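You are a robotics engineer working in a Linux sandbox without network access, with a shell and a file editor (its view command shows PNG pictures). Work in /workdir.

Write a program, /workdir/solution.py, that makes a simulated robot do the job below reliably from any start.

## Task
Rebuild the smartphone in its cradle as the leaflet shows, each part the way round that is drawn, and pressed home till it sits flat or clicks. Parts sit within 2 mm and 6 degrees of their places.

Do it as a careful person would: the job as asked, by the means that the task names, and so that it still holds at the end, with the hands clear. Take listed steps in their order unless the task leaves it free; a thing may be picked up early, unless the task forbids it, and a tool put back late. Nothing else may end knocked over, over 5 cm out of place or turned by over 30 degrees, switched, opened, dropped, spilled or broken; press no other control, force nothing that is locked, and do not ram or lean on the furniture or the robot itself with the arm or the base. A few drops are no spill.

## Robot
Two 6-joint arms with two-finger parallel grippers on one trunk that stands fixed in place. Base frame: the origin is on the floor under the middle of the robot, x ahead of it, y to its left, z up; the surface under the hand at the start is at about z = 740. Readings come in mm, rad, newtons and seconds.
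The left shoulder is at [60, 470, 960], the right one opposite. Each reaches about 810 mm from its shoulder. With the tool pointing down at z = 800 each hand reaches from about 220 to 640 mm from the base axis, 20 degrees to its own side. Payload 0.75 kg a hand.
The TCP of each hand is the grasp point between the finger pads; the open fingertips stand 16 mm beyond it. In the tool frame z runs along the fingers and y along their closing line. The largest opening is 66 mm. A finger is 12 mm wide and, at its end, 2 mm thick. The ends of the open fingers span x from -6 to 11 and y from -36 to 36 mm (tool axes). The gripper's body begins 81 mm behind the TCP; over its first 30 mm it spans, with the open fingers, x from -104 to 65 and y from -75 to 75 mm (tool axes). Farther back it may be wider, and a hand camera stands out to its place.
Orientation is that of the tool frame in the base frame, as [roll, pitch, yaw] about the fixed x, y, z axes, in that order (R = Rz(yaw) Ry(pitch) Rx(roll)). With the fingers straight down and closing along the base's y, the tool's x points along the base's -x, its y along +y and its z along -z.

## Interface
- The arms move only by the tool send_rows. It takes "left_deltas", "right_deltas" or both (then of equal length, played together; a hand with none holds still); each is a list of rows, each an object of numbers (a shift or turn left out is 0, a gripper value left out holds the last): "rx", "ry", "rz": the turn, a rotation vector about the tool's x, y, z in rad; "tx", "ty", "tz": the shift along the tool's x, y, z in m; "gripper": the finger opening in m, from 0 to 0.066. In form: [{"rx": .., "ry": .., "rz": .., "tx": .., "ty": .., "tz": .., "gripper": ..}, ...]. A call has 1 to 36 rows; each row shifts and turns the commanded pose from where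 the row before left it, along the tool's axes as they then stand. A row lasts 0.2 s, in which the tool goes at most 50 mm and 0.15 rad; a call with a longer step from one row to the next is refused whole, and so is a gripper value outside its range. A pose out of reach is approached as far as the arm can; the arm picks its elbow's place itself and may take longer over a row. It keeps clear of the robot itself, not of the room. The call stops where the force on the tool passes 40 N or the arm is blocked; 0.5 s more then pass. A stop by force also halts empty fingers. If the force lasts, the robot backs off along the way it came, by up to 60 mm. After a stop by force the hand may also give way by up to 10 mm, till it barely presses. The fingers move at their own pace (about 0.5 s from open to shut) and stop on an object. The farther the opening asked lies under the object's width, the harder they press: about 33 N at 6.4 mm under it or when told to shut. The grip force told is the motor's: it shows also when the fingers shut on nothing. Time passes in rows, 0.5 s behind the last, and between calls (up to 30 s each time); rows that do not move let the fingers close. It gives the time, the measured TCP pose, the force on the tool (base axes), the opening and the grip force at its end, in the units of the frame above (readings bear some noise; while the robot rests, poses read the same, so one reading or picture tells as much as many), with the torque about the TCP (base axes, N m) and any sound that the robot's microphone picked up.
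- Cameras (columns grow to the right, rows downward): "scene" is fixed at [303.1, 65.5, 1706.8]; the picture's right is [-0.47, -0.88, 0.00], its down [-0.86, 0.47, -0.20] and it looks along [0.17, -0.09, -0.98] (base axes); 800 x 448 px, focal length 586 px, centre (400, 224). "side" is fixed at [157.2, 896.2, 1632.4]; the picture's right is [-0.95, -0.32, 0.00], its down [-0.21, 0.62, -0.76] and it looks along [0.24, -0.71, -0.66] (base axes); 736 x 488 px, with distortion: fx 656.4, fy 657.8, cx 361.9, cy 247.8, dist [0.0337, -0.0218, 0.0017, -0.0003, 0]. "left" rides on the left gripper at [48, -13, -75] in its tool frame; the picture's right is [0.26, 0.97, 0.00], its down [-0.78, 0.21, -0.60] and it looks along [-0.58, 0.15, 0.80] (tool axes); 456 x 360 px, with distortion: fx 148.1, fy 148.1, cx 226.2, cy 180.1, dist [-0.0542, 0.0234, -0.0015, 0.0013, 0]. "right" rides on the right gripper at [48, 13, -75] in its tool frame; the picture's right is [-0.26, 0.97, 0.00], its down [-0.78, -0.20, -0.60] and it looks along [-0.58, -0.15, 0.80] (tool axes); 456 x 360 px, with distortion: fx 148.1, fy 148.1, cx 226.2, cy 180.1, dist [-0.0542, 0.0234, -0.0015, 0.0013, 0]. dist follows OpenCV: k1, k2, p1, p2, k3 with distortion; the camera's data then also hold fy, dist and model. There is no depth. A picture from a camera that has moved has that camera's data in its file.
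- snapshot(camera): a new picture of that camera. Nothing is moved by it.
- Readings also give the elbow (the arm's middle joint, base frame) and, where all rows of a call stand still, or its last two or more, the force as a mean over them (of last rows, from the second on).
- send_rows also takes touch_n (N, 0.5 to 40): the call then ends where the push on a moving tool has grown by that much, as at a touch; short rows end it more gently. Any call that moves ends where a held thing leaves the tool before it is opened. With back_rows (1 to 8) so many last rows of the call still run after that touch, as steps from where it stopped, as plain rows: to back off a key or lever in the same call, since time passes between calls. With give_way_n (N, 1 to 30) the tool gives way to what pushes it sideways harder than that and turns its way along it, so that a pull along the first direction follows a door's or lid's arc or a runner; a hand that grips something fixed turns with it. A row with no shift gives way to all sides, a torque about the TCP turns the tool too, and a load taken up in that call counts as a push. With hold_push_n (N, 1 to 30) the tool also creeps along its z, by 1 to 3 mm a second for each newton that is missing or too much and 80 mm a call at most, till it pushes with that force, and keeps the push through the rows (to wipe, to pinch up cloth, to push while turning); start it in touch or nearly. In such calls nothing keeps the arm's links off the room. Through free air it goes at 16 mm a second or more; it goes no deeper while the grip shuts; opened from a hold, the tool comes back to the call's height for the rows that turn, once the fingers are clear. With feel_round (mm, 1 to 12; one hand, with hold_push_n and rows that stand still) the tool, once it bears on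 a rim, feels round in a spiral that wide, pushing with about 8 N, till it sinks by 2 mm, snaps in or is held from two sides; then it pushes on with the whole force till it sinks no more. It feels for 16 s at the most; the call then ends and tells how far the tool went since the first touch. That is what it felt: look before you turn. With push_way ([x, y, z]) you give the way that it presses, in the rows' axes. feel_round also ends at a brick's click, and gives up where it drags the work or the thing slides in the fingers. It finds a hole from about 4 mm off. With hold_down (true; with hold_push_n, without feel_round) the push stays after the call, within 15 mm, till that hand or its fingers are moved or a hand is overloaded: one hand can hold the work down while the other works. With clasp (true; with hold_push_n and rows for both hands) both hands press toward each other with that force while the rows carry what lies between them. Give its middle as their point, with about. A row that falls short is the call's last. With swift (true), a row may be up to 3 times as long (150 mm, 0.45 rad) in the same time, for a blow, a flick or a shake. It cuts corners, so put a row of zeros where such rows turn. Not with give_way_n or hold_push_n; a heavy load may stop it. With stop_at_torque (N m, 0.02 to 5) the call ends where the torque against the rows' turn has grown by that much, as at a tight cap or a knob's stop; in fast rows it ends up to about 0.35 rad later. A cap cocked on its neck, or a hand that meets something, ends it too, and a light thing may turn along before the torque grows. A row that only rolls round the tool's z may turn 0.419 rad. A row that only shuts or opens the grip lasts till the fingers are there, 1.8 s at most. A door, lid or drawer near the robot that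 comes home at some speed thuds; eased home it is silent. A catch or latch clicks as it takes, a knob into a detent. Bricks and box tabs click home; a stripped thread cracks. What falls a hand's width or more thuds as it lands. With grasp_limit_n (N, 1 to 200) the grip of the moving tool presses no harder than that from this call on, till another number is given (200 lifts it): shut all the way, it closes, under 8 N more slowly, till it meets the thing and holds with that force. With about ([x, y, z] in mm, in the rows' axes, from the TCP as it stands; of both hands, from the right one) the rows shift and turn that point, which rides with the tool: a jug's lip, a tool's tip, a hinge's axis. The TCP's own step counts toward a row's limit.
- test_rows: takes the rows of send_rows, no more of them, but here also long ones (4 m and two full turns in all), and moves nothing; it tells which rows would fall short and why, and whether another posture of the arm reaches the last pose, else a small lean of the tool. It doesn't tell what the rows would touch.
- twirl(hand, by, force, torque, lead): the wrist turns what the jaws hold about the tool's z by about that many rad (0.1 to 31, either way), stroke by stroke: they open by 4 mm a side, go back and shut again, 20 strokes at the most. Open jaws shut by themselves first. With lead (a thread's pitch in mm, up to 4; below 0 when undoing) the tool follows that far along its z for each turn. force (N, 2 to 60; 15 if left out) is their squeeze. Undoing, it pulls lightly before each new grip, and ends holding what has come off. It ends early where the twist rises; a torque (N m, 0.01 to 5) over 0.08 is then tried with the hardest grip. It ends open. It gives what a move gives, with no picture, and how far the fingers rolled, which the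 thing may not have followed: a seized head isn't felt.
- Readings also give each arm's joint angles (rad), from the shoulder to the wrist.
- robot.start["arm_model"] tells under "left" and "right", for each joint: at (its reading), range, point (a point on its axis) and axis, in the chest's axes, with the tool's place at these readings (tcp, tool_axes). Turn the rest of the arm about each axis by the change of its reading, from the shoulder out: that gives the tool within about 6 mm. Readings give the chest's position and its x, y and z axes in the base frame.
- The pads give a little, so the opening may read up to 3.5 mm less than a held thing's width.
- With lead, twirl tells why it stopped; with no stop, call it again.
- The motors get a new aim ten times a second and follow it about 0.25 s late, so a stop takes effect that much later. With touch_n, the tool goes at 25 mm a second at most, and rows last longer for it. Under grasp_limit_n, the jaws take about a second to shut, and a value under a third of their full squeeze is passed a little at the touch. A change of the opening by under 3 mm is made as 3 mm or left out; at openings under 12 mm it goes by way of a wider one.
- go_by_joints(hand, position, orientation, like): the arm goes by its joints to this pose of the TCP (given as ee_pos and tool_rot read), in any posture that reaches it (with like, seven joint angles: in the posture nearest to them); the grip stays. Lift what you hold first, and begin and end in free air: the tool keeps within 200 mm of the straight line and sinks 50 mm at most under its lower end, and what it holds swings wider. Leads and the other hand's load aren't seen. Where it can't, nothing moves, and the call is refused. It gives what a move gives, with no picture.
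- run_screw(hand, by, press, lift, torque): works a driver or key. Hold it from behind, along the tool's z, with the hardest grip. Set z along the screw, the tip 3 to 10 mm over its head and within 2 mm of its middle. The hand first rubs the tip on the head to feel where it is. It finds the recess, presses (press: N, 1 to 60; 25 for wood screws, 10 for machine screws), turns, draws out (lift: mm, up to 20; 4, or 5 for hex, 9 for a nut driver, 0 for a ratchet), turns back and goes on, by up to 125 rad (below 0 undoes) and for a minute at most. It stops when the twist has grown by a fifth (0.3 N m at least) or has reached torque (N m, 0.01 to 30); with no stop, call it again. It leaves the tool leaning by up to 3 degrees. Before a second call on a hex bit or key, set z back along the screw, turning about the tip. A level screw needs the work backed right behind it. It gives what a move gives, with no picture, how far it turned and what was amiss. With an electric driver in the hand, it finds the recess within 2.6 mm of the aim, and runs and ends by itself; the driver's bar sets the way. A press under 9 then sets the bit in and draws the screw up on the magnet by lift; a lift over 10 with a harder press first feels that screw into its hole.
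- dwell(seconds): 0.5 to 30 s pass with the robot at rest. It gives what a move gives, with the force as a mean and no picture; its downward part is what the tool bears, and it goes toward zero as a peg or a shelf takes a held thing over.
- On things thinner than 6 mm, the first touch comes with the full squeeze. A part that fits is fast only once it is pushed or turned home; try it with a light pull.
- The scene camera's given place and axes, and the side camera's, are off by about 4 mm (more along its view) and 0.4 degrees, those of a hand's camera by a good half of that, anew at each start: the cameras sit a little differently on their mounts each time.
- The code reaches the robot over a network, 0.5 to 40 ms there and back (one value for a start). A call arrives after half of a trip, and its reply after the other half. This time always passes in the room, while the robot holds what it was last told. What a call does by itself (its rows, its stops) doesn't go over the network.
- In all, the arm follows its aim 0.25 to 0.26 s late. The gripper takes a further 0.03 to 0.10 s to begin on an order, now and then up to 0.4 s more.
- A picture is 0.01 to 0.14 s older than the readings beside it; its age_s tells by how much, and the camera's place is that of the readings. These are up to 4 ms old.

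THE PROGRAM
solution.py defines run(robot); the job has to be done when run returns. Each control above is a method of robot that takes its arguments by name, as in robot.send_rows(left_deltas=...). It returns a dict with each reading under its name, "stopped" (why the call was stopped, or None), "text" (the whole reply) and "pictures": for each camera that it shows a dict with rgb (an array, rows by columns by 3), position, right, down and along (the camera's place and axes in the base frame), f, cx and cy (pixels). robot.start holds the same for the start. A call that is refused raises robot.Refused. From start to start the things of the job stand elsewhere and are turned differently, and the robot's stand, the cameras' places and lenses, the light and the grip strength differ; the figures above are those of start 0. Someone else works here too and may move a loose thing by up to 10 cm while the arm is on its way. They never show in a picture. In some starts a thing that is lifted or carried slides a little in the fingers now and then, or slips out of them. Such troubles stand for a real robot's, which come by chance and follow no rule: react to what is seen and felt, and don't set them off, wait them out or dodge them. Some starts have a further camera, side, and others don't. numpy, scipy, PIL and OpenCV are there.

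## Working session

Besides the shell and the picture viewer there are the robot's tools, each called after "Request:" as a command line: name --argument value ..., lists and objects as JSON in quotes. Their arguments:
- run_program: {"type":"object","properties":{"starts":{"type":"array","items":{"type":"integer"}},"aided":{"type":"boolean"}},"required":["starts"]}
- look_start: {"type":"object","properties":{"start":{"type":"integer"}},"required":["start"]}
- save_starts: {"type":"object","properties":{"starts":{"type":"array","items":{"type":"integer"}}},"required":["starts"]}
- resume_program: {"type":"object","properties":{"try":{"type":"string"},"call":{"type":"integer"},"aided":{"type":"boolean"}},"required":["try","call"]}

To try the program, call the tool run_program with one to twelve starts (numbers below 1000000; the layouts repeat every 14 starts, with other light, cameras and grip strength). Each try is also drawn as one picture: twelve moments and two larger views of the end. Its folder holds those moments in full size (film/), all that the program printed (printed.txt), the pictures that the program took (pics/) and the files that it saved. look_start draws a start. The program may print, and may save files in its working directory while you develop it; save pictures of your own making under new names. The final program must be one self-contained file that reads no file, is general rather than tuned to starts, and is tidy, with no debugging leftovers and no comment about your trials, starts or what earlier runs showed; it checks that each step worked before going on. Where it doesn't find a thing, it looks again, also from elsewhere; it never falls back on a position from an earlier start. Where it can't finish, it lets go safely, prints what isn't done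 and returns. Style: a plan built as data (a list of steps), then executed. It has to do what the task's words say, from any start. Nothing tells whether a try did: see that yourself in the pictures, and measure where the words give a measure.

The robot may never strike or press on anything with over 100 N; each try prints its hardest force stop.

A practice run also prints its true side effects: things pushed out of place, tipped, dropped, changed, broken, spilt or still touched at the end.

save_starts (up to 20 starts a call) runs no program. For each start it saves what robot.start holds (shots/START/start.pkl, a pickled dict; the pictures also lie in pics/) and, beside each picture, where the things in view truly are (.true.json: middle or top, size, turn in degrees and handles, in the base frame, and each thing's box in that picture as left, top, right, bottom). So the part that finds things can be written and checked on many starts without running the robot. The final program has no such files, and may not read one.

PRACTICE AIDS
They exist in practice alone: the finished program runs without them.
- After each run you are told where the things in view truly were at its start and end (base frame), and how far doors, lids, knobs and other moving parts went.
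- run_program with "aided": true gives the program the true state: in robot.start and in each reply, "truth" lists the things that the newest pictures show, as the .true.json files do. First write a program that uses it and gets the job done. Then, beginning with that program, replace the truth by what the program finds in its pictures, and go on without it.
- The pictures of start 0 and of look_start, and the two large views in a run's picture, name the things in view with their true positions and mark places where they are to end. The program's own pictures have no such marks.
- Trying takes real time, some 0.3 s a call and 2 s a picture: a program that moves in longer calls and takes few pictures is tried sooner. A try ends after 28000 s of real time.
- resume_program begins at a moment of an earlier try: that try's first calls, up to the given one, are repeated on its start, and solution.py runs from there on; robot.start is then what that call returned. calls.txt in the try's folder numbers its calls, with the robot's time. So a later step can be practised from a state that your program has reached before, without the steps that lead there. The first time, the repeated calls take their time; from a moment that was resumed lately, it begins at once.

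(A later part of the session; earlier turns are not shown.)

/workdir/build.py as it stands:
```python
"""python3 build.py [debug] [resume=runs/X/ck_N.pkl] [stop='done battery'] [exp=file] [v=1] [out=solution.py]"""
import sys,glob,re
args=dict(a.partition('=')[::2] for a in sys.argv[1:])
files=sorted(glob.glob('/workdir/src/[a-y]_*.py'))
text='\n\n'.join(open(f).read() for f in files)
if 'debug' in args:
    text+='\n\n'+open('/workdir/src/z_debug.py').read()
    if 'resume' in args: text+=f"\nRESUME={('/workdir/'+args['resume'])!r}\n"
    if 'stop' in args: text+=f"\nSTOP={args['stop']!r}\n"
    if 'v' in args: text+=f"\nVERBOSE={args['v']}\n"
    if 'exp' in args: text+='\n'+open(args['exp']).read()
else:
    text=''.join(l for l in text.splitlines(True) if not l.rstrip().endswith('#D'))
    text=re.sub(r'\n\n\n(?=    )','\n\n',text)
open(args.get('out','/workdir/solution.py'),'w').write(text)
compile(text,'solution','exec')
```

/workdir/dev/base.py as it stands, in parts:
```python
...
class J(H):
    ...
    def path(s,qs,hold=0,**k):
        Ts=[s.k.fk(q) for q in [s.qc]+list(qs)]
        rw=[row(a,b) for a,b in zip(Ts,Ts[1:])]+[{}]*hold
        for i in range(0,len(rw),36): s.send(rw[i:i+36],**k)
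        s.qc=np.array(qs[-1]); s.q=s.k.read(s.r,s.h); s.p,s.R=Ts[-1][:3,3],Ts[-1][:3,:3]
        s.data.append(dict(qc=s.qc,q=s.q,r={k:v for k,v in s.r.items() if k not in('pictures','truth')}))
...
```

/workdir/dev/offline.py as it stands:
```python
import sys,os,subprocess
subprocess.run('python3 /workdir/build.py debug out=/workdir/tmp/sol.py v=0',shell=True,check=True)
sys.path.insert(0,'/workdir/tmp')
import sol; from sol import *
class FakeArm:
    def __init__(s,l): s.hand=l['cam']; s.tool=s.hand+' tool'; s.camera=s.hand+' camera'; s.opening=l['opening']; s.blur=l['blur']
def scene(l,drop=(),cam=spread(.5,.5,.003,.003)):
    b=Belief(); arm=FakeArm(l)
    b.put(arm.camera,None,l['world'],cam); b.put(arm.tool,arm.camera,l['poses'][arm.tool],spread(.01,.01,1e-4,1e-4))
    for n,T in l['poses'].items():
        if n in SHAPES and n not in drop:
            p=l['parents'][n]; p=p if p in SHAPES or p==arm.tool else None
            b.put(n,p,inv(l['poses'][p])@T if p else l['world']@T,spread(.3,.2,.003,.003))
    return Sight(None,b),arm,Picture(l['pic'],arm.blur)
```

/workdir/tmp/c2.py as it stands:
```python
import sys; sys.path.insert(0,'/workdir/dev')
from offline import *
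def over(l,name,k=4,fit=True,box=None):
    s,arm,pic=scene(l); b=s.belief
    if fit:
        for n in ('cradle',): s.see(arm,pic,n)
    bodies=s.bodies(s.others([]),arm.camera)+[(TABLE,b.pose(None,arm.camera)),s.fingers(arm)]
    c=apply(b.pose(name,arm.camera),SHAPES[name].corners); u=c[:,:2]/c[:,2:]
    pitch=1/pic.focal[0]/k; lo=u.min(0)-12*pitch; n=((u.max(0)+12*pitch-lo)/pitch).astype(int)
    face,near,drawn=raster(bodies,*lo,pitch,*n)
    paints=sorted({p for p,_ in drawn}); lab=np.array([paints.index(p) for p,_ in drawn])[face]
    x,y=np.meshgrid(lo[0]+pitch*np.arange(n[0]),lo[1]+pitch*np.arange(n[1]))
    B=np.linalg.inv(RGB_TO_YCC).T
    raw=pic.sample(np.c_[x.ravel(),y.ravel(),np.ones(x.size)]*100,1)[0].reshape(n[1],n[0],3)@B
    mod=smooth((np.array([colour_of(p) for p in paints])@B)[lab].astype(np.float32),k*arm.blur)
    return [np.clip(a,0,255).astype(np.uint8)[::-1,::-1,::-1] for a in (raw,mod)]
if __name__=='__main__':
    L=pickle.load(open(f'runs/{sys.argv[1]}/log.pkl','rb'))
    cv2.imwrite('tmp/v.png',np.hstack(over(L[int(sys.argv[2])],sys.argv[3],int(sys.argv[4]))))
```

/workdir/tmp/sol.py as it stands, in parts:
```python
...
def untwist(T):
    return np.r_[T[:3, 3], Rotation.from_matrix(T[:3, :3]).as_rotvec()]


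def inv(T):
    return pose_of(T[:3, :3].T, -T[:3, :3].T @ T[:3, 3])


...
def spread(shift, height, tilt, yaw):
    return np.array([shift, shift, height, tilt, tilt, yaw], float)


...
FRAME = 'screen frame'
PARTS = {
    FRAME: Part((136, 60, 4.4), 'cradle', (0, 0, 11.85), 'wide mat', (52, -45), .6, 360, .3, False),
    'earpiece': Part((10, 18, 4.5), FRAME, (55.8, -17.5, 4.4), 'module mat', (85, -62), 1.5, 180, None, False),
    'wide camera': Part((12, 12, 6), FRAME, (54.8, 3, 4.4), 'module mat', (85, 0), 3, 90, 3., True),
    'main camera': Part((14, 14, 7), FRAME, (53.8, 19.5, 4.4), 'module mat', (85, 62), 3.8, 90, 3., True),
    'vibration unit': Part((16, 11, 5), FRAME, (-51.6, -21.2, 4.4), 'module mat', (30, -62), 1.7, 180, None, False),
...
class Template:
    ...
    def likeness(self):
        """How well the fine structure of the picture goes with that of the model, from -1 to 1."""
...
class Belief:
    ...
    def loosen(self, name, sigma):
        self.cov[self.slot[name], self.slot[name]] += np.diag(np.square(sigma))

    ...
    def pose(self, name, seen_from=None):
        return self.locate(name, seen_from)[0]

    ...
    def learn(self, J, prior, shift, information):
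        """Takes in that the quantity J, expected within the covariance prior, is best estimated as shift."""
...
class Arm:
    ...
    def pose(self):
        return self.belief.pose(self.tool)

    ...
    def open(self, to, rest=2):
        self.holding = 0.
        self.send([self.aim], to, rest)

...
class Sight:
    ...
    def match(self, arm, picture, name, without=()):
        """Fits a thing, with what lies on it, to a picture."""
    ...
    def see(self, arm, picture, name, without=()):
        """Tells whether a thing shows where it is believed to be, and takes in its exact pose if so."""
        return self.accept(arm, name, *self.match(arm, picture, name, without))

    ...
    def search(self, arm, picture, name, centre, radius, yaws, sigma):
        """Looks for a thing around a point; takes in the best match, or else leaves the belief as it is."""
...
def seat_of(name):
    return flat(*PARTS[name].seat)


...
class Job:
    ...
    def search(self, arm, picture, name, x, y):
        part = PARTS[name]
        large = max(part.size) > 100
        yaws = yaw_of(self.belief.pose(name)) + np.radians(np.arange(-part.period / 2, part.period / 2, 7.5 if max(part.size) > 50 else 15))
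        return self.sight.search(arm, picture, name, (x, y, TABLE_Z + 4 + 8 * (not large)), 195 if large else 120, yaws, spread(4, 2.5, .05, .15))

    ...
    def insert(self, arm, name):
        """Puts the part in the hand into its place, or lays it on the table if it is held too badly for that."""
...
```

```bash
cd /workdir; cat > tmp/dr2.py <<'E'
import sys,re,glob
rows=[]
for f in sorted(g for a in sys.argv[1:] for g in glob.glob(f'/workdir/runs/{a}*/trace.txt')):
    last=None; leg=''
    for l in open(f):
        m=re.match(r'LEG (.*) (left|right) cost (\S+) heading (\S+) lean (\S+) (to|tilt) \[(.*)\]',l)
        if m: leg=f"{m[2][0]}{m[4]}/{m[5]}t{max(map(float,m[7].split())):.0f}"; last=None; n=0
        m=re.search(r'DRAWN (.*) (True|False) corner \[(.*?)\] \[(.*?)\] worst \[(.*)\]',l)
        if m: last=m; n+=1
        if l.startswith('SHIFTED'): last=None
        m=re.search(r'INSPECT (.*) (\d) \[(.*)\] misfit \[(.*)\]',l)
        if m and last and m[1]==last[1]:
            a,b=map(float,m[4].split()); c=list(map(float,last[3].split())); r=list(map(float,last[4].split())); w=list(map(float,last[5].split()))
            rows.append((m[1],w[0],f"{f.split('/')[-2][:3]}_{f.split('/')[-2][9:]:3s}{leg:10s}#{n} c {c[0]:4.1f} {c[1]:4.1f} {c[2]:4.1f} r {r[0]:4.0f} {r[1]:4.0f} {r[2]:3.0f} w {w[0]:4.1f} {w[1]:4.1f} {'ok ' if a<1.1 and b<1 else 'BAD'}")); last=None
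for n in sorted({r[0] for r in rows}):
    print(n); r=[c for a,b,c in sorted(rows) if a==n]
    for i in range(0,len(r),2): print(' ',' | '.join(r[i:i+2]))
E
python3 tmp/dr2.py 03 04
```

```text
battery
  043_20 l-90/28t0 #1 c -0.2 -0.2  0.2 r    7  -40  11 w -0.8  0.4 ok  | 036_16 r90/28t0  #1 c -0.5 -0.6  1.1 r    1  -36   4 w -0.7 -0.3 ok 
  043_24 l0/28t0   #1 c -0.3 -0.2 -0.1 r  -19  -12  -3 w -0.4 -0.0 ok  | 036_22 r0/28t0   #1 c -0.3  0.1 -0.5 r   21   -8  -3 w -0.3  0.1 ok 
  043_26 l-90/28t0 #2 c -0.3 -0.2 -0.2 r   10  -50   2 w -0.3 -0.1 ok  | 043_19 r0/28t0   #1 c -0.3 -0.0  0.2 r   12    3  -2 w -0.3 -0.0 ok 
  036_21 l-90/28t0 #1 c  0.3 -0.2  0.4 r    5  -40 -13 w -0.3  0.5 ok  | 043_27 l-90/28t0 #1 c  0.2 -0.3 -0.5 r   -3  -52  -7 w -0.3  0.2 ok 
  037_20 l-90/28t0 #1 c -0.3 -0.2  0.1 r    7  -38   0 w -0.3 -0.2 ok  | 037_24 l0/28t0   #1 c -0.3 -0.1 -0.1 r   -2   -7   1 w -0.3 -0.0 ok 
  037_25 l0/28t0   #1 c -0.2 -0.2 -0.3 r   -7  -11  -0 w -0.2 -0.2 ok  | 043_21 l0/36t0   #1 c  0.0 -0.2 -0.4 r  -16  -12  -5 w -0.2  0.1 ok 
  037_21 l-90/28t0 #1 c -0.2  0.0  0.1 r   11  -30   5 w -0.2  0.1 ok  | 037_23 l0/28t0   #1 c -0.1  0.1 -0.5 r  -10  -15   6 w -0.2  0.2 ok 
  043_15 l0/28t0   #1 c -0.2 -0.1 -0.2 r  -16   -8  -0 w -0.2 -0.1 ok  | 035_16 r0/28t0   #1 c -0.0 -0.2 -0.6 r   12   -7  -1 w  0.1  0.2 ok 
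  035_31 l0/28t0   #1 c -0.4 -0.1  0.6 r  -23  -27  10 w  0.4  0.7 ok 
earpiece
  043_21 l0/28t0   #1 c -0.5  0.4 -0.4 r  -59 -162  31 w -0.6  0.5 ok  | 036_22 r0/28t0   #1 c  0.3 -0.5 -2.1 r   58 -179  21 w -0.5  0.3 ok 
  043_20 l0/28t0   #1 c -0.0 -0.5 -0.6 r  -60 -186   2 w -0.5  0.0 ok  | 043_27 l0/28t6   #1 c -0.3  0.6 -0.6 r  -93 -167  17 w -0.4  0.6 ok 
  036_16 r0/28t0   #1 c  0.1 -0.3 -2.4 r   65 -179   1 w -0.3  0.1 ok  | 037_24 l0/28t0   #1 c  0.1 -0.3 -1.1 r  -40 -192  -1 w -0.3  0.1 ok 
  036_20 l0/28t0   #1 c -0.2 -0.1 -0.6 r  -55 -190  15 w -0.2  0.1 ok  | 037_21 l0/28t0   #1 c -0.2  0.1 -1.2 r  -68 -186   7 w -0.2  0.1 ok 
  037_18 r0/28t10  #1 c -0.1  0.5 -2.3 r  148 -194   1 w -0.2  0.4 ok  | 043_26 l0/28t0   #1 c -0.2  0.1 -1.4 r  -53 -174  -1 w -0.2  0.1 ok 
  043_18 r0/28t10  #1 c -0.1  0.3 -1.4 r  146 -180  -8 w -0.2  0.2 ok  | 037_21 l0/28t0   #1 c -0.1  0.4 -0.8 r  -62 -182   7 w -0.2  0.5 ok 
  037_25 l0/28t0   #1 c -0.1 -0.1 -1.0 r  -49 -179   4 w -0.2  0.0 ok  | 037_20 l0/28t0   #1 c -0.1  0.2 -0.8 r -109 -172   9 w -0.2  0.2 ok 
  036_21 l0/28t0   #1 c -0.1  0.5 -1.2 r  -60 -159  10 w -0.2  0.5 ok  | 043_24 l0/28t0   #1 c -0.0 -0.1 -1.0 r  -52 -190   5 w -0.1  0.1 ok 
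  037_23 l0/28t0   #1 c -0.1  0.1 -1.4 r  -65 -187  20 w -0.1  0.3 ok  | 036_23 l0/28t0   #1 c -0.0  0.2 -1.5 r  -57 -167   8 w -0.1  0.2 ok 
  043_15 l0/28t6   #1 c  0.0  0.3 -1.2 r  -79 -179  -3 w -0.1  0.4 ok  | 036_18 r0/28t10  #1 c  0.1  0.4 -2.2 r  153 -185   3 w -0.0  0.4 ok 
  043_19 r0/28t0   #1 c  0.1  0.2 -2.6 r   58 -176   1 w  0.0  0.3 ok  | 035_16 r90/28t0  #1 c  0.2 -0.6 -0.2 r   46 -217  19 w  0.2  0.6 ok 
  035_31 l0/28t0   #1 c -0.4  0.1 -0.8 r  -95 -181   1 w  0.4  0.1 ok  | 035_18 r0/28t8   #1 c  0.2  0.2 -1.7 r  174 -166 -23 w  0.7  0.1 ok 
loudspeaker
  036_23 l0/28t0   #1 c -0.3 -0.4  0.3 r  -31  -80  23 w -0.8  0.2 ok  | 037_23 l0/28t0   #1 c -0.3 -0.2 -0.4 r  -36  -84  33 w -0.8  0.5 ok 
  036_21 r90/36t0  #1 c -0.4 -0.6 -0.2 r   18 -122  -1 w -0.6 -0.3 ok  | 037_18 r0/28t0   #1 c -0.1 -0.1 -0.0 r   36  -87 -29 w -0.6  0.6 ok 
  036_16 r0/28t0   #1 c -0.1  0.0 -0.6 r   33 -105 -29 w -0.5  0.5 ok  | 043_18 r0/28t0   #1 c -0.0 -0.1 -0.3 r   36 -112 -13 w -0.3  0.3 ok 
  036_18 r0/28t0   #1 c  0.2  0.1 -0.8 r   41 -102 -19 w -0.3  0.6 ok  | 043_21 r90/36t0  #1 c -0.1 -0.3 -0.7 r   27 -108   3 w -0.3 -0.1 ok 
  043_19 r0/28t0   #1 c -0.1  0.1 -0.8 r   35 -104 -19 w -0.2  0.3 ok  | 036_22 r0/28t0   #1 c -0.2 -0.1 -0.4 r   33  -90 -10 w -0.2  0.1 ok 
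  043_20 r90/36t0  #3 c  0.3 -0.2 -1.2 r   17 -139  -4 w -0.2  0.5 ok  | 043_24 r90/36t0  #1 c  0.2 -0.1 -1.9 r   25 -130  -6 w -0.1  0.4 ok 
  037_20 r90/36t0  #2 c  0.3 -0.1 -1.7 r   18 -128   6 w -0.1  0.2 ok  | 037_24 r90/36t0  #1 c  0.6 -0.1 -2.0 r   22 -139  11 w -0.1  0.5 ok 
  043_27 r90/36t0  #1 c  0.1  0.1 -2.0 r   34 -124  -9 w -0.1  0.3 ok  | 043_26 r90/36t0  #1 c  0.2 -0.0 -1.5 r   37 -126   1 w -0.0  0.2 ok 
  037_21 r90/36t0  #1 c  0.1  0.0 -1.4 r   15 -130   4 w  0.0  0.2 ok  | 037_25 r90/36t0  #1 c  0.3  0.0 -1.6 r   21 -139   9 w  0.0  0.3 ok 
  043_15 r90/36t0  #1 c  0.3  0.2 -2.2 r   29 -154  -1 w  0.2  0.3 ok  | 035_16 r0/28t0   #1 c -0.1 -0.1 -0.4 r   17  -97 -15 w  0.3  0.3 ok 
  035_31 r90/28t0  #1 c  0.3 -0.5 -1.1 r   16 -161  12 w  0.3  0.5 ok 
main board
  037_18 l0/36t10  #1 c -0.3  0.1  0.1 r -129  -28 -21 w -1.2  0.6 ok  | 043_18 l0/36t10  #1 c -0.3  0.1 -0.2 r -150  -34 -19 w -1.1  0.6 BAD
  037_20 l0/28t0   #2 c -0.4  0.1  0.4 r  -15  -25 -12 w -0.9  0.5 ok  | 036_21 l0/28t0   #1 c  0.1 -0.2 -0.4 r  -21  -57 -17 w -0.8  0.2 ok 
  043_24 l0/28t0   #1 c -0.1 -0.2 -0.4 r  -23  -37 -12 w -0.7  0.2 ok  | 043_26 l0/28t0   #1 c -0.3  0.0 -0.6 r  -13  -33  -7 w -0.6  0.2 ok 
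  037_21 l0/28t0   #1 c  0.2 -0.2 -1.8 r  -32  -51 -16 w -0.6  0.2 ok  | 043_21 l0/28t0   #1 c  0.2  0.1 -0.5 r  -14  -12 -17 w -0.6  0.6 ok 
  043_27 l0/28t0   #1 c  0.1 -0.0 -0.1 r   -9  -14 -13 w -0.6  0.3 ok  | 037_20 l0/28t0   #1 c -0.1 -0.2 -0.7 r  -29  -55  -9 w -0.5  0.0 ok 
  043_20 l0/28t0   #1 c  0.5 -0.1 -0.6 r   -7    5 -19 w -0.5  0.5 ok  | 036_18 l0/36t10  #1 c -0.1  0.1 -0.7 r -153  -40 -10 w -0.5  0.4 ok 
  037_23 l0/28t0   #1 c  0.0 -0.3  0.7 r  -24  -34   7 w -0.4  0.5 ok  | 036_22 r0/28t0   #1 c -0.4  0.1 -1.1 r   18  -19  -2 w -0.4  0.1 ok 
  043_20 l0/28t0   #1 c  0.1 -0.2 -1.2 r  -29  -40  -9 w -0.4  0.2 ok  | 037_23 l0/28t0   #1 c  0.0  0.2 -0.8 r   -8   -7  -7 w -0.3  0.4 ok 
  043_21 l0/28t0   #1 c  0.1 -0.2 -0.1 r  -21  -56  -7 w -0.2  0.2 ok  | 036_16 r0/28t0   #1 c -0.2 -0.1  0.3 r   -5  -54  -3 w -0.2  0.1 ok 
  036_23 l0/28t0   #1 c -0.0 -0.2 -0.6 r  -12  -22  -1 w -0.2  0.1 ok  | 043_27 l0/36t0   #1 c -0.2 -0.1 -1.1 r    1  -22   2 w -0.2  0.1 ok 
  043_15 l0/28t0   #1 c -0.1 -0.1 -0.4 r   -6  -53   1 w -0.1  0.0 ok  | 037_24 l0/28t0   #1 c -0.1 -0.1 -1.4 r   -2  -39  -0 w -0.1 -0.0 ok 
  043_19 r0/28t0   #1 c -0.1 -0.1 -1.3 r   13  -14  -1 w -0.1  0.1 ok  | 037_25 l0/28t0   #1 c -0.1  0.1 -1.2 r  -22  -20   5 w -0.1  0.3 ok 
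  035_31 l0/28t0   #2 c -0.0 -0.3  0.5 r  -28  -47  -1 w  0.0  0.3 ok  | 035_16 r90/28t0  #1 c  0.0 -0.2 -0.3 r  -12  -91   3 w  0.1  0.2 ok 
  034_16           #1 c  0.1 -0.2  0.4 r    6  -37  -1 w  0.2  0.2 ok  | 034_16 r0/28t0   #1 c  0.2 -0.1 -1.0 r   17  -38   1 w  0.3  0.1 ok 
  034_16 r0/28t0   #1 c  0.1 -0.0 -1.1 r   25  -21  -0 w  0.3  0.0 ok  | 034_16 r0/28t0   #1 c  0.3 -0.0 -1.4 r   22  -38   3 w  0.3  0.1 ok 
  034_16 r0/28t0   #1 c  0.2 -0.0 -1.4 r    8  -51   0 w  0.3  0.1 ok  | 034_16 r0/28t0   #1 c  0.3 -0.1 -1.4 r   31  -44   5 w  0.4  0.1 ok 
  034_16 r0/28t0   #1 c  0.3 -0.1 -1.6 r   17  -37   4 w  0.4  0.1 ok  | 034_16 r0/28t0   #1 c  0.4 -0.0 -2.6 r   26  -56   3 w  0.5  0.1 ok 
  035_31 l0/28t0   #1 c  0.1  0.2  0.4 r  -16  -49 -14 w  0.6  0.5 ok 
vibration unit
  043_27 r0/28t0   #1 c -1.0 -0.4 -1.0 r  126  -90 -30 w -1.0 -0.4 BAD | 043_20 l0/28t0   #1 c -0.6 -0.4 -0.6 r -141 -110   7 w -0.6 -0.4 ok 
  036_18 l0/28t0   #1 c -0.5  0.8 -0.8 r -132 -102  24 w -0.5  0.8 ok  | 037_23 r90/36t0  #1 c -0.2  0.1 -2.1 r   78 -136  10 w -0.3  0.4 ok 
  037_20 l0/28t0   #1 c -0.3  0.3 -1.4 r -123  -91  18 w -0.3  0.3 ok  | 036_16 r90/28t0  #1 c  0.1 -0.2 -0.8 r  102 -138  25 w -0.2  0.2 ok 
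  036_23 r90/36t0  #1 c  0.1 -0.1 -1.4 r   91 -153  19 w -0.2  0.3 ok  | 037_20 r0/28t0   #3 c  0.1 -0.1 -1.5 r  128  -94  -6 w -0.1  0.2 BAD
  043_24 l0/28t0   #1 c -0.1  0.5 -1.6 r -130 -108  26 w -0.1  0.5 ok  | 043_21 r0/28t0   #1 c  0.5 -0.1 -1.2 r  131 -103   7 w -0.1  0.6 ok 
  043_24 r0/28t0   #2 c  0.3  0.2 -2.0 r  124 -117 -19 w -0.1  0.6 BAD | 043_20 r0/28t0   #2 c -0.0  0.3 -1.5 r  156  -79 -18 w -0.1  0.3 BAD
  043_19 r0/28t0   #1 c  0.0  0.3 -1.8 r  122  -98  -7 w -0.0  0.3 ok  | 036_22 r0/28t0   #1 c  0.2  0.4 -2.4 r  124 -108  14 w  0.1  0.7 ok 
  037_18 l0/28t0   #1 c  0.1  0.8 -1.9 r -138  -95  32 w  0.1  0.8 ok  | 043_18 r0/28t0   #1 c  0.1  0.6 -2.1 r  123 -106  -6 w  0.1  0.6 ok 
  036_18 r0/28t0   #1 c  0.7  0.2 -2.2 r  132 -121  -7 w  0.1  0.7 BAD | 036_21 r0/28t0   #1 c  0.4  0.3 -1.8 r  137 -112  12 w  0.2  0.5 ok 
  043_26 r0/28t0   #1 c  0.4  0.3 -2.4 r  132 -104   4 w  0.3  0.4 ok  | 035_31 r0/28t0   #1 c  0.2  0.5 -2.7 r  131 -122 -14 w  0.3  0.5 ok 
  043_27 l0/28t0   #1 c  0.5  0.6 -2.0 r -138 -114  14 w  0.4  0.6 ok  | 037_24 r0/28t0   #1 c  0.7  0.4 -2.7 r  110 -114  13 w  0.4  0.7 ok 
  043_15 r0/28t0   #1 c  0.4  0.6 -2.5 r  134  -94  -5 w  0.4  0.6 ok  | 037_25 r0/28t0   #1 c  0.5  0.6 -2.8 r  122 -104   2 w  0.5  0.7 ok 
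  035_16 l-90/36t0 #1 c -0.5  0.0 -1.0 r  -96 -102  -5 w  0.5  0.2 ok  | 037_21 r0/28t0   #1 c  0.6  0.5 -1.7 r  137 -114  -1 w  0.5  0.6 ok 
  035_16 r0/28t0   #1 c  0.4  0.7 -2.4 r  117 -123 -15 w  0.6  0.7 ok 
```

```bash
cd /workdir; awk '/HOVER chip/{f=1} f{print; n++} n>34{exit}' runs/043_start27/trace.txt | grep -v '^   run' | cut -c1-190; echo; awk '/HOVER chip/{f=1} f{print; n++} n>34{exit}' runs/043_start21/trace.txt | grep -v '^   run' | cut -c1-190; cat tmp/c5.py
```

```text
  HOVER chip shield 7 lift 0.0 [-0.35 -0.21  2.65] [ 1.  4. -1.]
   room 10
  picture 124 t=854.6
   see l cradle          like 0.86 sup 0.75 shift [ 0.33 -0.32  0.07] [2. 4. 1.] chi 2.2 blur 0.64
   see l screen frame    like 0.86 sup 0.71 shift [ 0.04 -0.03  0.06] [-1. -0. -1.] chi 0.7 blur 0.66
   see l main board      like 0.58 sup 0.52 shift [ 0.96 -1.02  0.14] [ 1.  1. -2.] chi 2.3 blur 0.68
   see l main board      like 0.95 sup 0.81 shift [ 1.09 -3.87  0.52] [-42.   3. -24.] chi 1.4 blur 0.68
   see l chip shield     like 0.96 sup 0.82 shift [-1.6   3.32  1.25] [ 30. -26.  12.] chi 2.6 blur 0.71
  picture 125 t=857.4
   see l cradle          like 0.94 sup 0.85 shift [-0.11  0.21  0.29] [2. 2. 0.] chi 1.3 blur 0.69
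   see l screen frame    like 0.95 sup 0.83 shift [ 0.04 -0.02  0.01] [-2. -1. -1.] chi 1.2 blur 0.71
   see l main board      like 0.96 sup 0.86 shift [0.01 0.08 0.38] [-4. -3. -2.] chi 0.8 blur 0.71
   see l chip shield     like 0.94 sup 0.87 shift [ 0.03 -0.01 -0.3 ] [25.  1. -2.] chi 0.8 blur 0.73
  picture 126 t=860.2
   see l cradle          like 0.96 sup 0.86 shift [-0.    0.45 -0.07] [ 1.  3. -2.] chi 1.5 blur 0.71
   see l screen frame    like 0.97 sup 0.85 shift [ 0.06 -0.09 -0.03] [-1. -1.  0.] chi 1.0 blur 0.72
   see l main board      like 0.97 sup 0.86 shift [ 0.12 -0.03  0.04] [-1.  2. -2.] chi 1.2 blur 0.72
   see l chip shield     like 0.96 sup 0.85 shift [-0.14 -0.03  0.18] [ 4.  8. -1.] chi 1.1 blur 0.73
  INSPECT chip shield 3 [ -1.62   3.08   0.13  42.2  -14.96   8.9 ] misfit [3.17 0.77]
CK 532 placed chip shield t=860 truth [572.0, 56.0, 767.0] yaw -91.0 tilt 2 [765.0, 769.0]
LEG chip shield left cost 1.0 heading 0 lean 28 tilt [0. 0.]
  picture 127 t=863.4
   see l cradle          like 0.94 sup 0.82 shift [ 0.05 -0.33 -0.2 ] [0. 1. 1.] chi 1.1 blur 0.71
   see l screen frame    like 0.94 sup 0.80 shift [0.05 0.   0.07] [-1. -0. -1.] chi 0.9 blur 0.71
   see l main board      like 0.96 sup 0.82 shift [-0.   -0.05 -0.06] [-1.  0. -1.] chi 0.6 blur 0.71
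   see l chip shield     like 0.95 sup 0.83 shift [-0.05  0.06  0.07] [ 3. -0.  3.] chi 0.7 blur 0.71
   OFFSET chip shield [ -1.67   3.13   0.23  45.82 -15.63  12.83]
  picture 128 t=867.3
   see l cradle          like 0.93 sup 0.80 shift [-0.18 -0.02 -0.33] [ 0.  0. -1.] chi 1.7 blur 0.69

  HOVER chip shield 3 lift 0.0 [-0.45  0.62  3.61] [-2.  3.  3.]
   room 10
  picture 114 t=863.8
   see l cradle          like 0.85 sup 0.71 shift [ 0.18 -0.15 -0.04] [ 1. -3.  3.] chi 1.3 blur 0.77
   see l screen frame    like 0.85 sup 0.68 shift [-0.01 -0.04  0.08] [-1. -1. -0.] chi 0.9 blur 0.78
   see l main board      like 0.51 sup 0.44 shift [-1.44 -0.64  0.01] [  3.  -2. -42.] chi 3.8 blur 0.79
   see l main board      like 0.97 sup 0.79 shift [-1.67 -4.47  0.32] [-57. -36. -70.] chi 1.8 blur 0.79
   see l chip shield     like 0.97 sup 0.85 shift [0.28 4.45 1.33] [36. 19. 43.] chi 3.2 blur 0.77
  picture 115 t=866.7
   see l cradle          like 0.93 sup 0.83 shift [ 0.08 -0.25 -0.05] [ 1.  3. -0.] chi 1.5 blur 0.72
   see l screen frame    like 0.94 sup 0.83 shift [-0.02 -0.02  0.09] [-1.  0. -0.] chi 0.8 blur 0.76
   see l main board      like 0.96 sup 0.84 shift [-0.1   0.04  0.2 ] [-1. 28. -2.] chi 1.1 blur 0.78
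   see l chip shield     like 0.95 sup 0.84 shift [ 0.15  0.01 -0.57] [ 24. -50.   1.] chi 1.6 blur 0.81
  picture 116 t=869.4
   see l cradle          like 0.95 sup 0.85 shift [ 0.12  0.49 -0.19] [2. 1. 1.] chi 1.1 blur 0.79
   see l screen frame    like 0.96 sup 0.85 shift [ 0.04 -0.11 -0.04] [-1. -0.  0.] chi 1.1 blur 0.81
   see l main board      like 0.97 sup 0.84 shift [-0.06 -0.06  0.11] [4. 4. 0.] chi 1.1 blur 0.82
   see l chip shield     like 0.94 sup 0.81 shift [-0.21 -0.06  0.49] [12. 19.  5.] chi 2.3 blur 0.82
  INSPECT chip shield 3 [  0.26   4.31   0.39  56.5  -33.81  50.14] misfit [4.79 1.37]
CK 533 placed chip shield t=869 truth [571.0, 56.0, 767.0] yaw -91.0 tilt 2 [765.0, 769.0]
LEG chip shield left cost 1.0 heading 0 lean 28 tilt [0. 0.]
  picture 117 t=872.8
   see l cradle          like 0.94 sup 0.81 shift [0.25 0.02 0.1 ] [ 1. -0.  0.] chi 0.7 blur 0.80
   see l screen frame    like 0.94 sup 0.79 shift [-0.    0.    0.14] [-1.  0.  0.] chi 1.0 blur 0.80
   see l main board      like 0.95 sup 0.76 shift [-0.02  0.01  0.08] [ 3. -1.  1.] chi 0.6 blur 0.80
   see l chip shield     like 0.95 sup 0.83 shift [-0.04  0.01  0.04] [-1.  1. -1.] chi 0.4 blur 0.76
   OFFSET chip shield [  0.27   4.31   0.34  52.9  -31.8   47.66]
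  picture 118 t=874.9
   see l cradle          like 0.92 sup 0.79 shift [-0.27 -0.23 -0.32] [ 0. -1.  2.] chi 2.3 blur 0.72
   see l screen frame    like 0.92 sup 0.78 shift [-0.02 -0.02  0.03] [-1. -1.  1.] chi 0.7 blur 0.75
import sys; sys.path.insert(0,'/workdir/dev'); sys.path.insert(0,'/workdir/tmp')
from c2 import *
import dbg
# c5.py k run:i:name ...
ims=[]; cache={}
for a in sys.argv[2:]:
    run,i,n=a.split(':'); L=cache.setdefault(run,None) or pickle.load(open(f'runs/{run}/log.pkl','rb')); cache[run]=L
    ims.append(dbg.label(np.hstack(over(L[int(i)],n,int(sys.argv[1]),fit=False)),a[4:]))
cv2.imwrite('tmp/v.png',dbg.sheet(ims,1800))
```

```bash
cd /workdir; cat > tmp/track.py <<'E'
# track.py run name first last [step]: where a part lies relative to its seat, picture by picture
import sys; sys.path.insert(0,'/workdir/dev')
from offline import *
run,name=sys.argv[1:3]; a,b=map(int,sys.argv[3:5]); st=int(sys.argv[5]) if len(sys.argv)>5 else 1
L=pickle.load(open(f'runs/{run}/log.pkl','rb'))
for i in range(a,min(b,len(L)),st):
    l=L[i]
    if np.linalg.norm(l['poses'][name][:3,3])>170: continue
    s,arm,pic=scene(l); B=s.belief
    s.see(arm,pic,'cradle'); s.see(arm,pic,FRAME,[name]); B.loosen(name,spread(1.5,.7,.05,.06))
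    t,f=s.match(arm,pic,name)
    if t.likeness()>.6:
        B.learn(*f); print(i,l['tag'],l['cam'][0],'%.2f'%t.likeness(),untwist(inv(B.pose(PARTS[name].host)@seat_of(name))@B.pose(name))*(1,1,1,1e3,1e3,1e3))
E
python3 tmp/track.py 043_start26 earpiece 18 177 4 | cut -c1-100
```

```text
18 130.5 l 0.91 [  -0.24   -0.01   -0.14  -58.93 -176.56  -16.36]
30 219.8 l 0.98 [-0.29  0.25  0.03 -8.87 29.    5.36]
42 318.8 l 0.97 [ -0.07   0.21  -0.17 -20.92  34.28  -0.67]
46 339.8 l 0.98 [ -0.18   0.02  -0.08 -20.78  21.32   4.68]
50 351.0 l 0.97 [ -0.4   -0.01  -0.06 -23.11  75.97 -11.58]
54 375.4 r 0.97 [  0.03   0.07  -0.26 -15.11 -13.58 -30.43]
62 439.3 r 0.73 [-0.39  0.16  0.02 -1.41 -3.65 -4.7 ]
70 507.8 r 0.96 [-0.26  0.13 -0.13 -5.32 23.31 -0.43]
82 597.4 l 0.95 [-0.34  0.13 -0.07 -2.14 15.74  2.77]
86 631.8 l 0.98 [-0.12 -0.08 -0.74 -3.49 44.58  4.59]
94 705.5 l 0.98 [ -0.32   0.06  -0.24 -10.91  49.37   4.81]
134 972.3 l 0.98 [  0.08  -0.1   -0.63   0.39  17.52 -11.43]
150 1081.1 l 0.98 [-0.35  0.01 -0.14 -0.61  2.41 -8.1 ]
158 1128.5 l 0.95 [ -1.21  -0.34  -0.08  -4.21  38.76 -25.23]
174 1206.4 l 0.92 [ -1.28  -0.36   0.01   2.35  -2.53 -18.85]
```

```bash
cd /workdir; python3 tmp/track.py 043_start26 earpiece 148 162 1 | cut -c1-100;  awk '/picture 149 /{f=1} f{print} /picture 159 /{exit}' runs/043_start26/trace.txt | grep -v '^   see' | cut -c1-170; python3 tmp/c5.py 3 043_start26:150:earpiece 043_start26:158:earpiece 043_start26:174:earpiece
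```

```text
150 1081.1 l 0.98 [-0.35  0.01 -0.14 -0.61  2.41 -8.1 ]
151 1083.3 l 0.98 [-0.39  0.12 -0.05 20.56 -5.59 13.51]
158 1128.5 l 0.95 [ -1.21  -0.34  -0.08  -4.21  38.76 -25.23]
  picture 149 t=1063.2
   OFFSET speaker cover [-92.   -13.25 -28.26   5.44  -1.46 -22.98]
   run t=1065.9 miss [-0.16 -0.62  1.62] [-4.72 -2.66  0.9 ] F [-4.5  6.7  2.4] sag [-4. -1.  6. -5. -2. -7.] q [-1.04  0.8   1.45  0.56  0.74  1.76]
   run t=1067.6 miss [0.78 0.12 1.04] [ 2.18 -3.04 -4.75] F [-2.8  6.5  2.4] sag [-3. -1.  6. -4. -3. -9.] q [-1.04  0.8   1.45  0.56  0.74  1.75]
   run t=1069.4 miss [ 0.61 -0.96 -0.42] [-1.7   0.81 -3.14] F [-4.8  6.7  2.4] sag [-3. -1.  5. -6. -1. -9.] q [-1.04  0.81  1.45  0.57  0.73  1.74]
   run t=1071.1 miss [-0.05  1.   -0.26] [-2.48 -1.09  3.42] F [-5.   8.   3.1] sag [-3. -1.  5. -7. -2. -7.] q [-1.04  0.81  1.44  0.56  0.73  1.75]
   run t=1072.9 miss [ 0.59  0.02 -0.47] [ 2.84 -0.59 -0.8 ] F [-4.8  7.5  5.2] sag [-2. -1.  5. -6. -1. -7.] q [-1.04  0.81  1.45  0.57  0.73  1.74]
   at [ 0.59  0.02 -0.47] opening 66
   shut [-0.03 -0.24 -0.54] width 54.1 of 55
CK 659 held speaker cover t=1078 truth [394.0, 35.0, 763.0] yaw -92.0 tilt 0 [762.0, 764.0]
   run t=1081.1 miss [-0.35 -1.06  3.26] [ 0.75 -6.99  2.83] F [-5.9  8.   2.4] sag [-2. -1.  8. -5. -7. -5.] q [-0.87  0.84  1.2   0.4   0.84  2.07]
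  picture 150 t=1081.1
   OFFSET speaker cover [ 0.63  0.6  16.93  9.2  29.2  -4.25]
   run t=1083.3 miss [ 0.29  0.51 -0.01] [ 3.17 -2.16 -3.47] F [-6.1  7.   1.5] sag [ -2.  -1.   8.  -4. -10.  -8.] q [-0.88  0.84  1.22  0.45  0.8   2.  ]
  picture 151 t=1083.3
   OFFSET speaker cover [ -0.25  -0.65   9.93 -19.33  17.86   3.13]
   run t=1085.6 miss [ 0.72  0.12 -1.14] [-1.85  0.97 -0.46] F [-5.9  7.7  1.1] sag [ -2.  -1.   8.  -7. -10.  -8.] q [-0.89  0.85  1.22  0.49  0.81  1.98]
   run t=1087.3 miss [-0.17  1.1  -0.76] [ 1.3   0.39 -3.23] F [-6.1  6.9  2.9] sag [ -2.  -1.   8.  -6. -10.  -9.] q [-0.89  0.86  1.22  0.49  0.8   1.97]
   run t=1089.1 miss [ 0.76 -0.05 -1.21] [4.53 4.72 1.15] F [-4.9  7.6  2.3] sag [-1. -1.  7. -4. -7. -9.] q [-0.89  0.85  1.24  0.5   0.79  1.96]
   run t=1090.9 miss [0.79 0.22 0.94] [ 1.06 -3.02 -0.11] F [-5.7  7.4  1.4] sag [-1. -1.  7. -3. -8. -9.] q [-0.89  0.86  1.22  0.49  0.8   1.98]
   run t=1092.6 miss [ 0.29 -1.01  0.87] [1.46 1.5  2.72] F [-4.9  4.   0.6] sag [-1. -1.  8. -2. -7. -9.] q [-0.89  0.86  1.24  0.5   0.79  1.97]
   run t=1094.4 miss [-0.22 -0.32 -0.44] [-1.19 -4.99  4.46] F [-4.3  7.1  2.1] sag [-1. -1.  7. -2. -8. -7.] q [-0.89  0.86  1.22  0.48  0.8   1.99]
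  HOVER speaker cover 4 lift 0.0 [0.2  0.34 2.86] [ 1.  5. -4.]
   room 10
   run t=1098.8 miss [-0.32 -0.49  0.08] [-3.38  0.01 -7.4 ] F [-4.5  6.6  2.8] sag [ -1.  -1.   8.  -6.  -8. -11.] q [-0.92  0.8   1.3   0.61  0.79  1.87]
  picture 152 t=1098.8
   run t=1101.6 miss [-0.07 -0.37 -0.35] [ 2.35 -0.22  2.01] F [-4.3  6.7  1.7] sag [-1. -1.  7. -4. -6. -8.] q [-1.04  0.71  1.47  0.67  0.8   1.69]
  picture 153 t=1101.6
   run t=1104.2 miss [-1.95  0.6  -1.25] [-0.96 -1.07  0.64] F [-4.   5.8  2.2] sag [-2. -1.  6. -3. -6. -4.] q [-0.89  0.58  1.72  0.77  0.63  1.68]
  picture 154 t=1104.2
  INSPECT speaker cover 3 [ -0.18   0.25   0.44  -9.56  69.7  -10.66] misfit [0.48 1.34]
CK 677 placed speaker cover t=1104 truth [488.0, 46.0, 770.0] yaw -91.0 tilt 0 [769.0, 770.0]
   run t=1107.9 miss [ 1.42 -0.84  1.84] [-2.5  -8.21 -4.27] F [-4.8  6.4  2.5] sag [ -1.  -1.   9.  -4. -10.  -9.] q [-0.82  0.77  1.38  0.31  0.55  2.53]
   run t=1109.6 miss [ 0.62 -0.26 -1.15] [ 1.76 -0.93 -2.  ] F [-5.4  7.2  1.6] sag [  0.  -1.   8.  -3. -10.  -8.] q [-0.82  0.78  1.38  0.32  0.54  2.52]
   run t=1111.4 miss [0.4  0.64 0.58] [1.72 0.43 9.19] F [-6.4  5.8  2.3] sag [ 0. -1.  8. -2. -8. -2.] q [-0.82  0.79  1.38  0.32  0.53  2.52]
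   push 7 [ 0.26 -0.05  0.72] F [-1.6  2.3  9.1] aim1 0.807 False
   push 12 [ 0.32 -0.16  1.15] F [ 0.7 -2.2 15.3] aim1 0.821 False
NEWS 1114.8 ['heard: snap']
   push 17 [ 0.95 -0.06  2.13] F [ 1.4 -2.5 16.8] aim1 0.836 True
  PRESSED speaker cover 17 True
   run t=1120.0 miss [-1.71 -1.03  0.19] [-3.57 -0.63 -7.65] F [-5.3  7.2  1.6] sag [-2. -2.  8. -5. -8. -9.] q [-0.92  0.8   1.29  0.6   0.8   1.87]
  picture 155 t=1120.0
   run t=1122.7 miss [-0.71  0.84 -2.17] [-1.48  0.84 -2.57] F [-3.9  7.4  1.5] sag [ -2.  -2.   6.  -6.  -6. -10.] q [-1.04  0.71  1.45  0.66  0.81  1.7 ]
  picture 156 t=1122.7
   run t=1125.4 miss [ 0.72  1.21 -1.97] [7.44 1.58 2.42] F [-2.9  4.9  2.5] sag [-1. -1.  5.  3. -3. -8.] q [-0.9   0.58  1.72  0.78  0.63  1.67]
  picture 157 t=1125.4
  INSPECT speaker cover 3 [ -0.32   0.09  -0.6   -3.45  22.56 -11.05] misfit [ 0.62 -0.3 ]
CK 691 done speaker cover t=1125 truth [488.0, 45.0, 768.0] yaw -90.0 tilt 0 [768.0, 769.0]
   run t=1128.5 miss [ 0.11 -0.79  4.76] [ -7.53 -18.6   -5.6 ] F [-9.   9.3  2.3] sag [ -1.  -2.  10.  -4. -17. -12.] q [-0.8   1.02  0.87  0.45  0.92  2.17]
  picture 158 t=1128.5
   run t=1131.3 miss [-0.37  0.11 -2.53] [-1.99  7.29  2.3 ] F [-5.4  8.5  1.2] sag [ -2.  -2.   7.  -6. -10.  -9.] q [-0.91  0.85  1.19  0.58  0.83  1.93]
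  picture 159 t=1131.3
```

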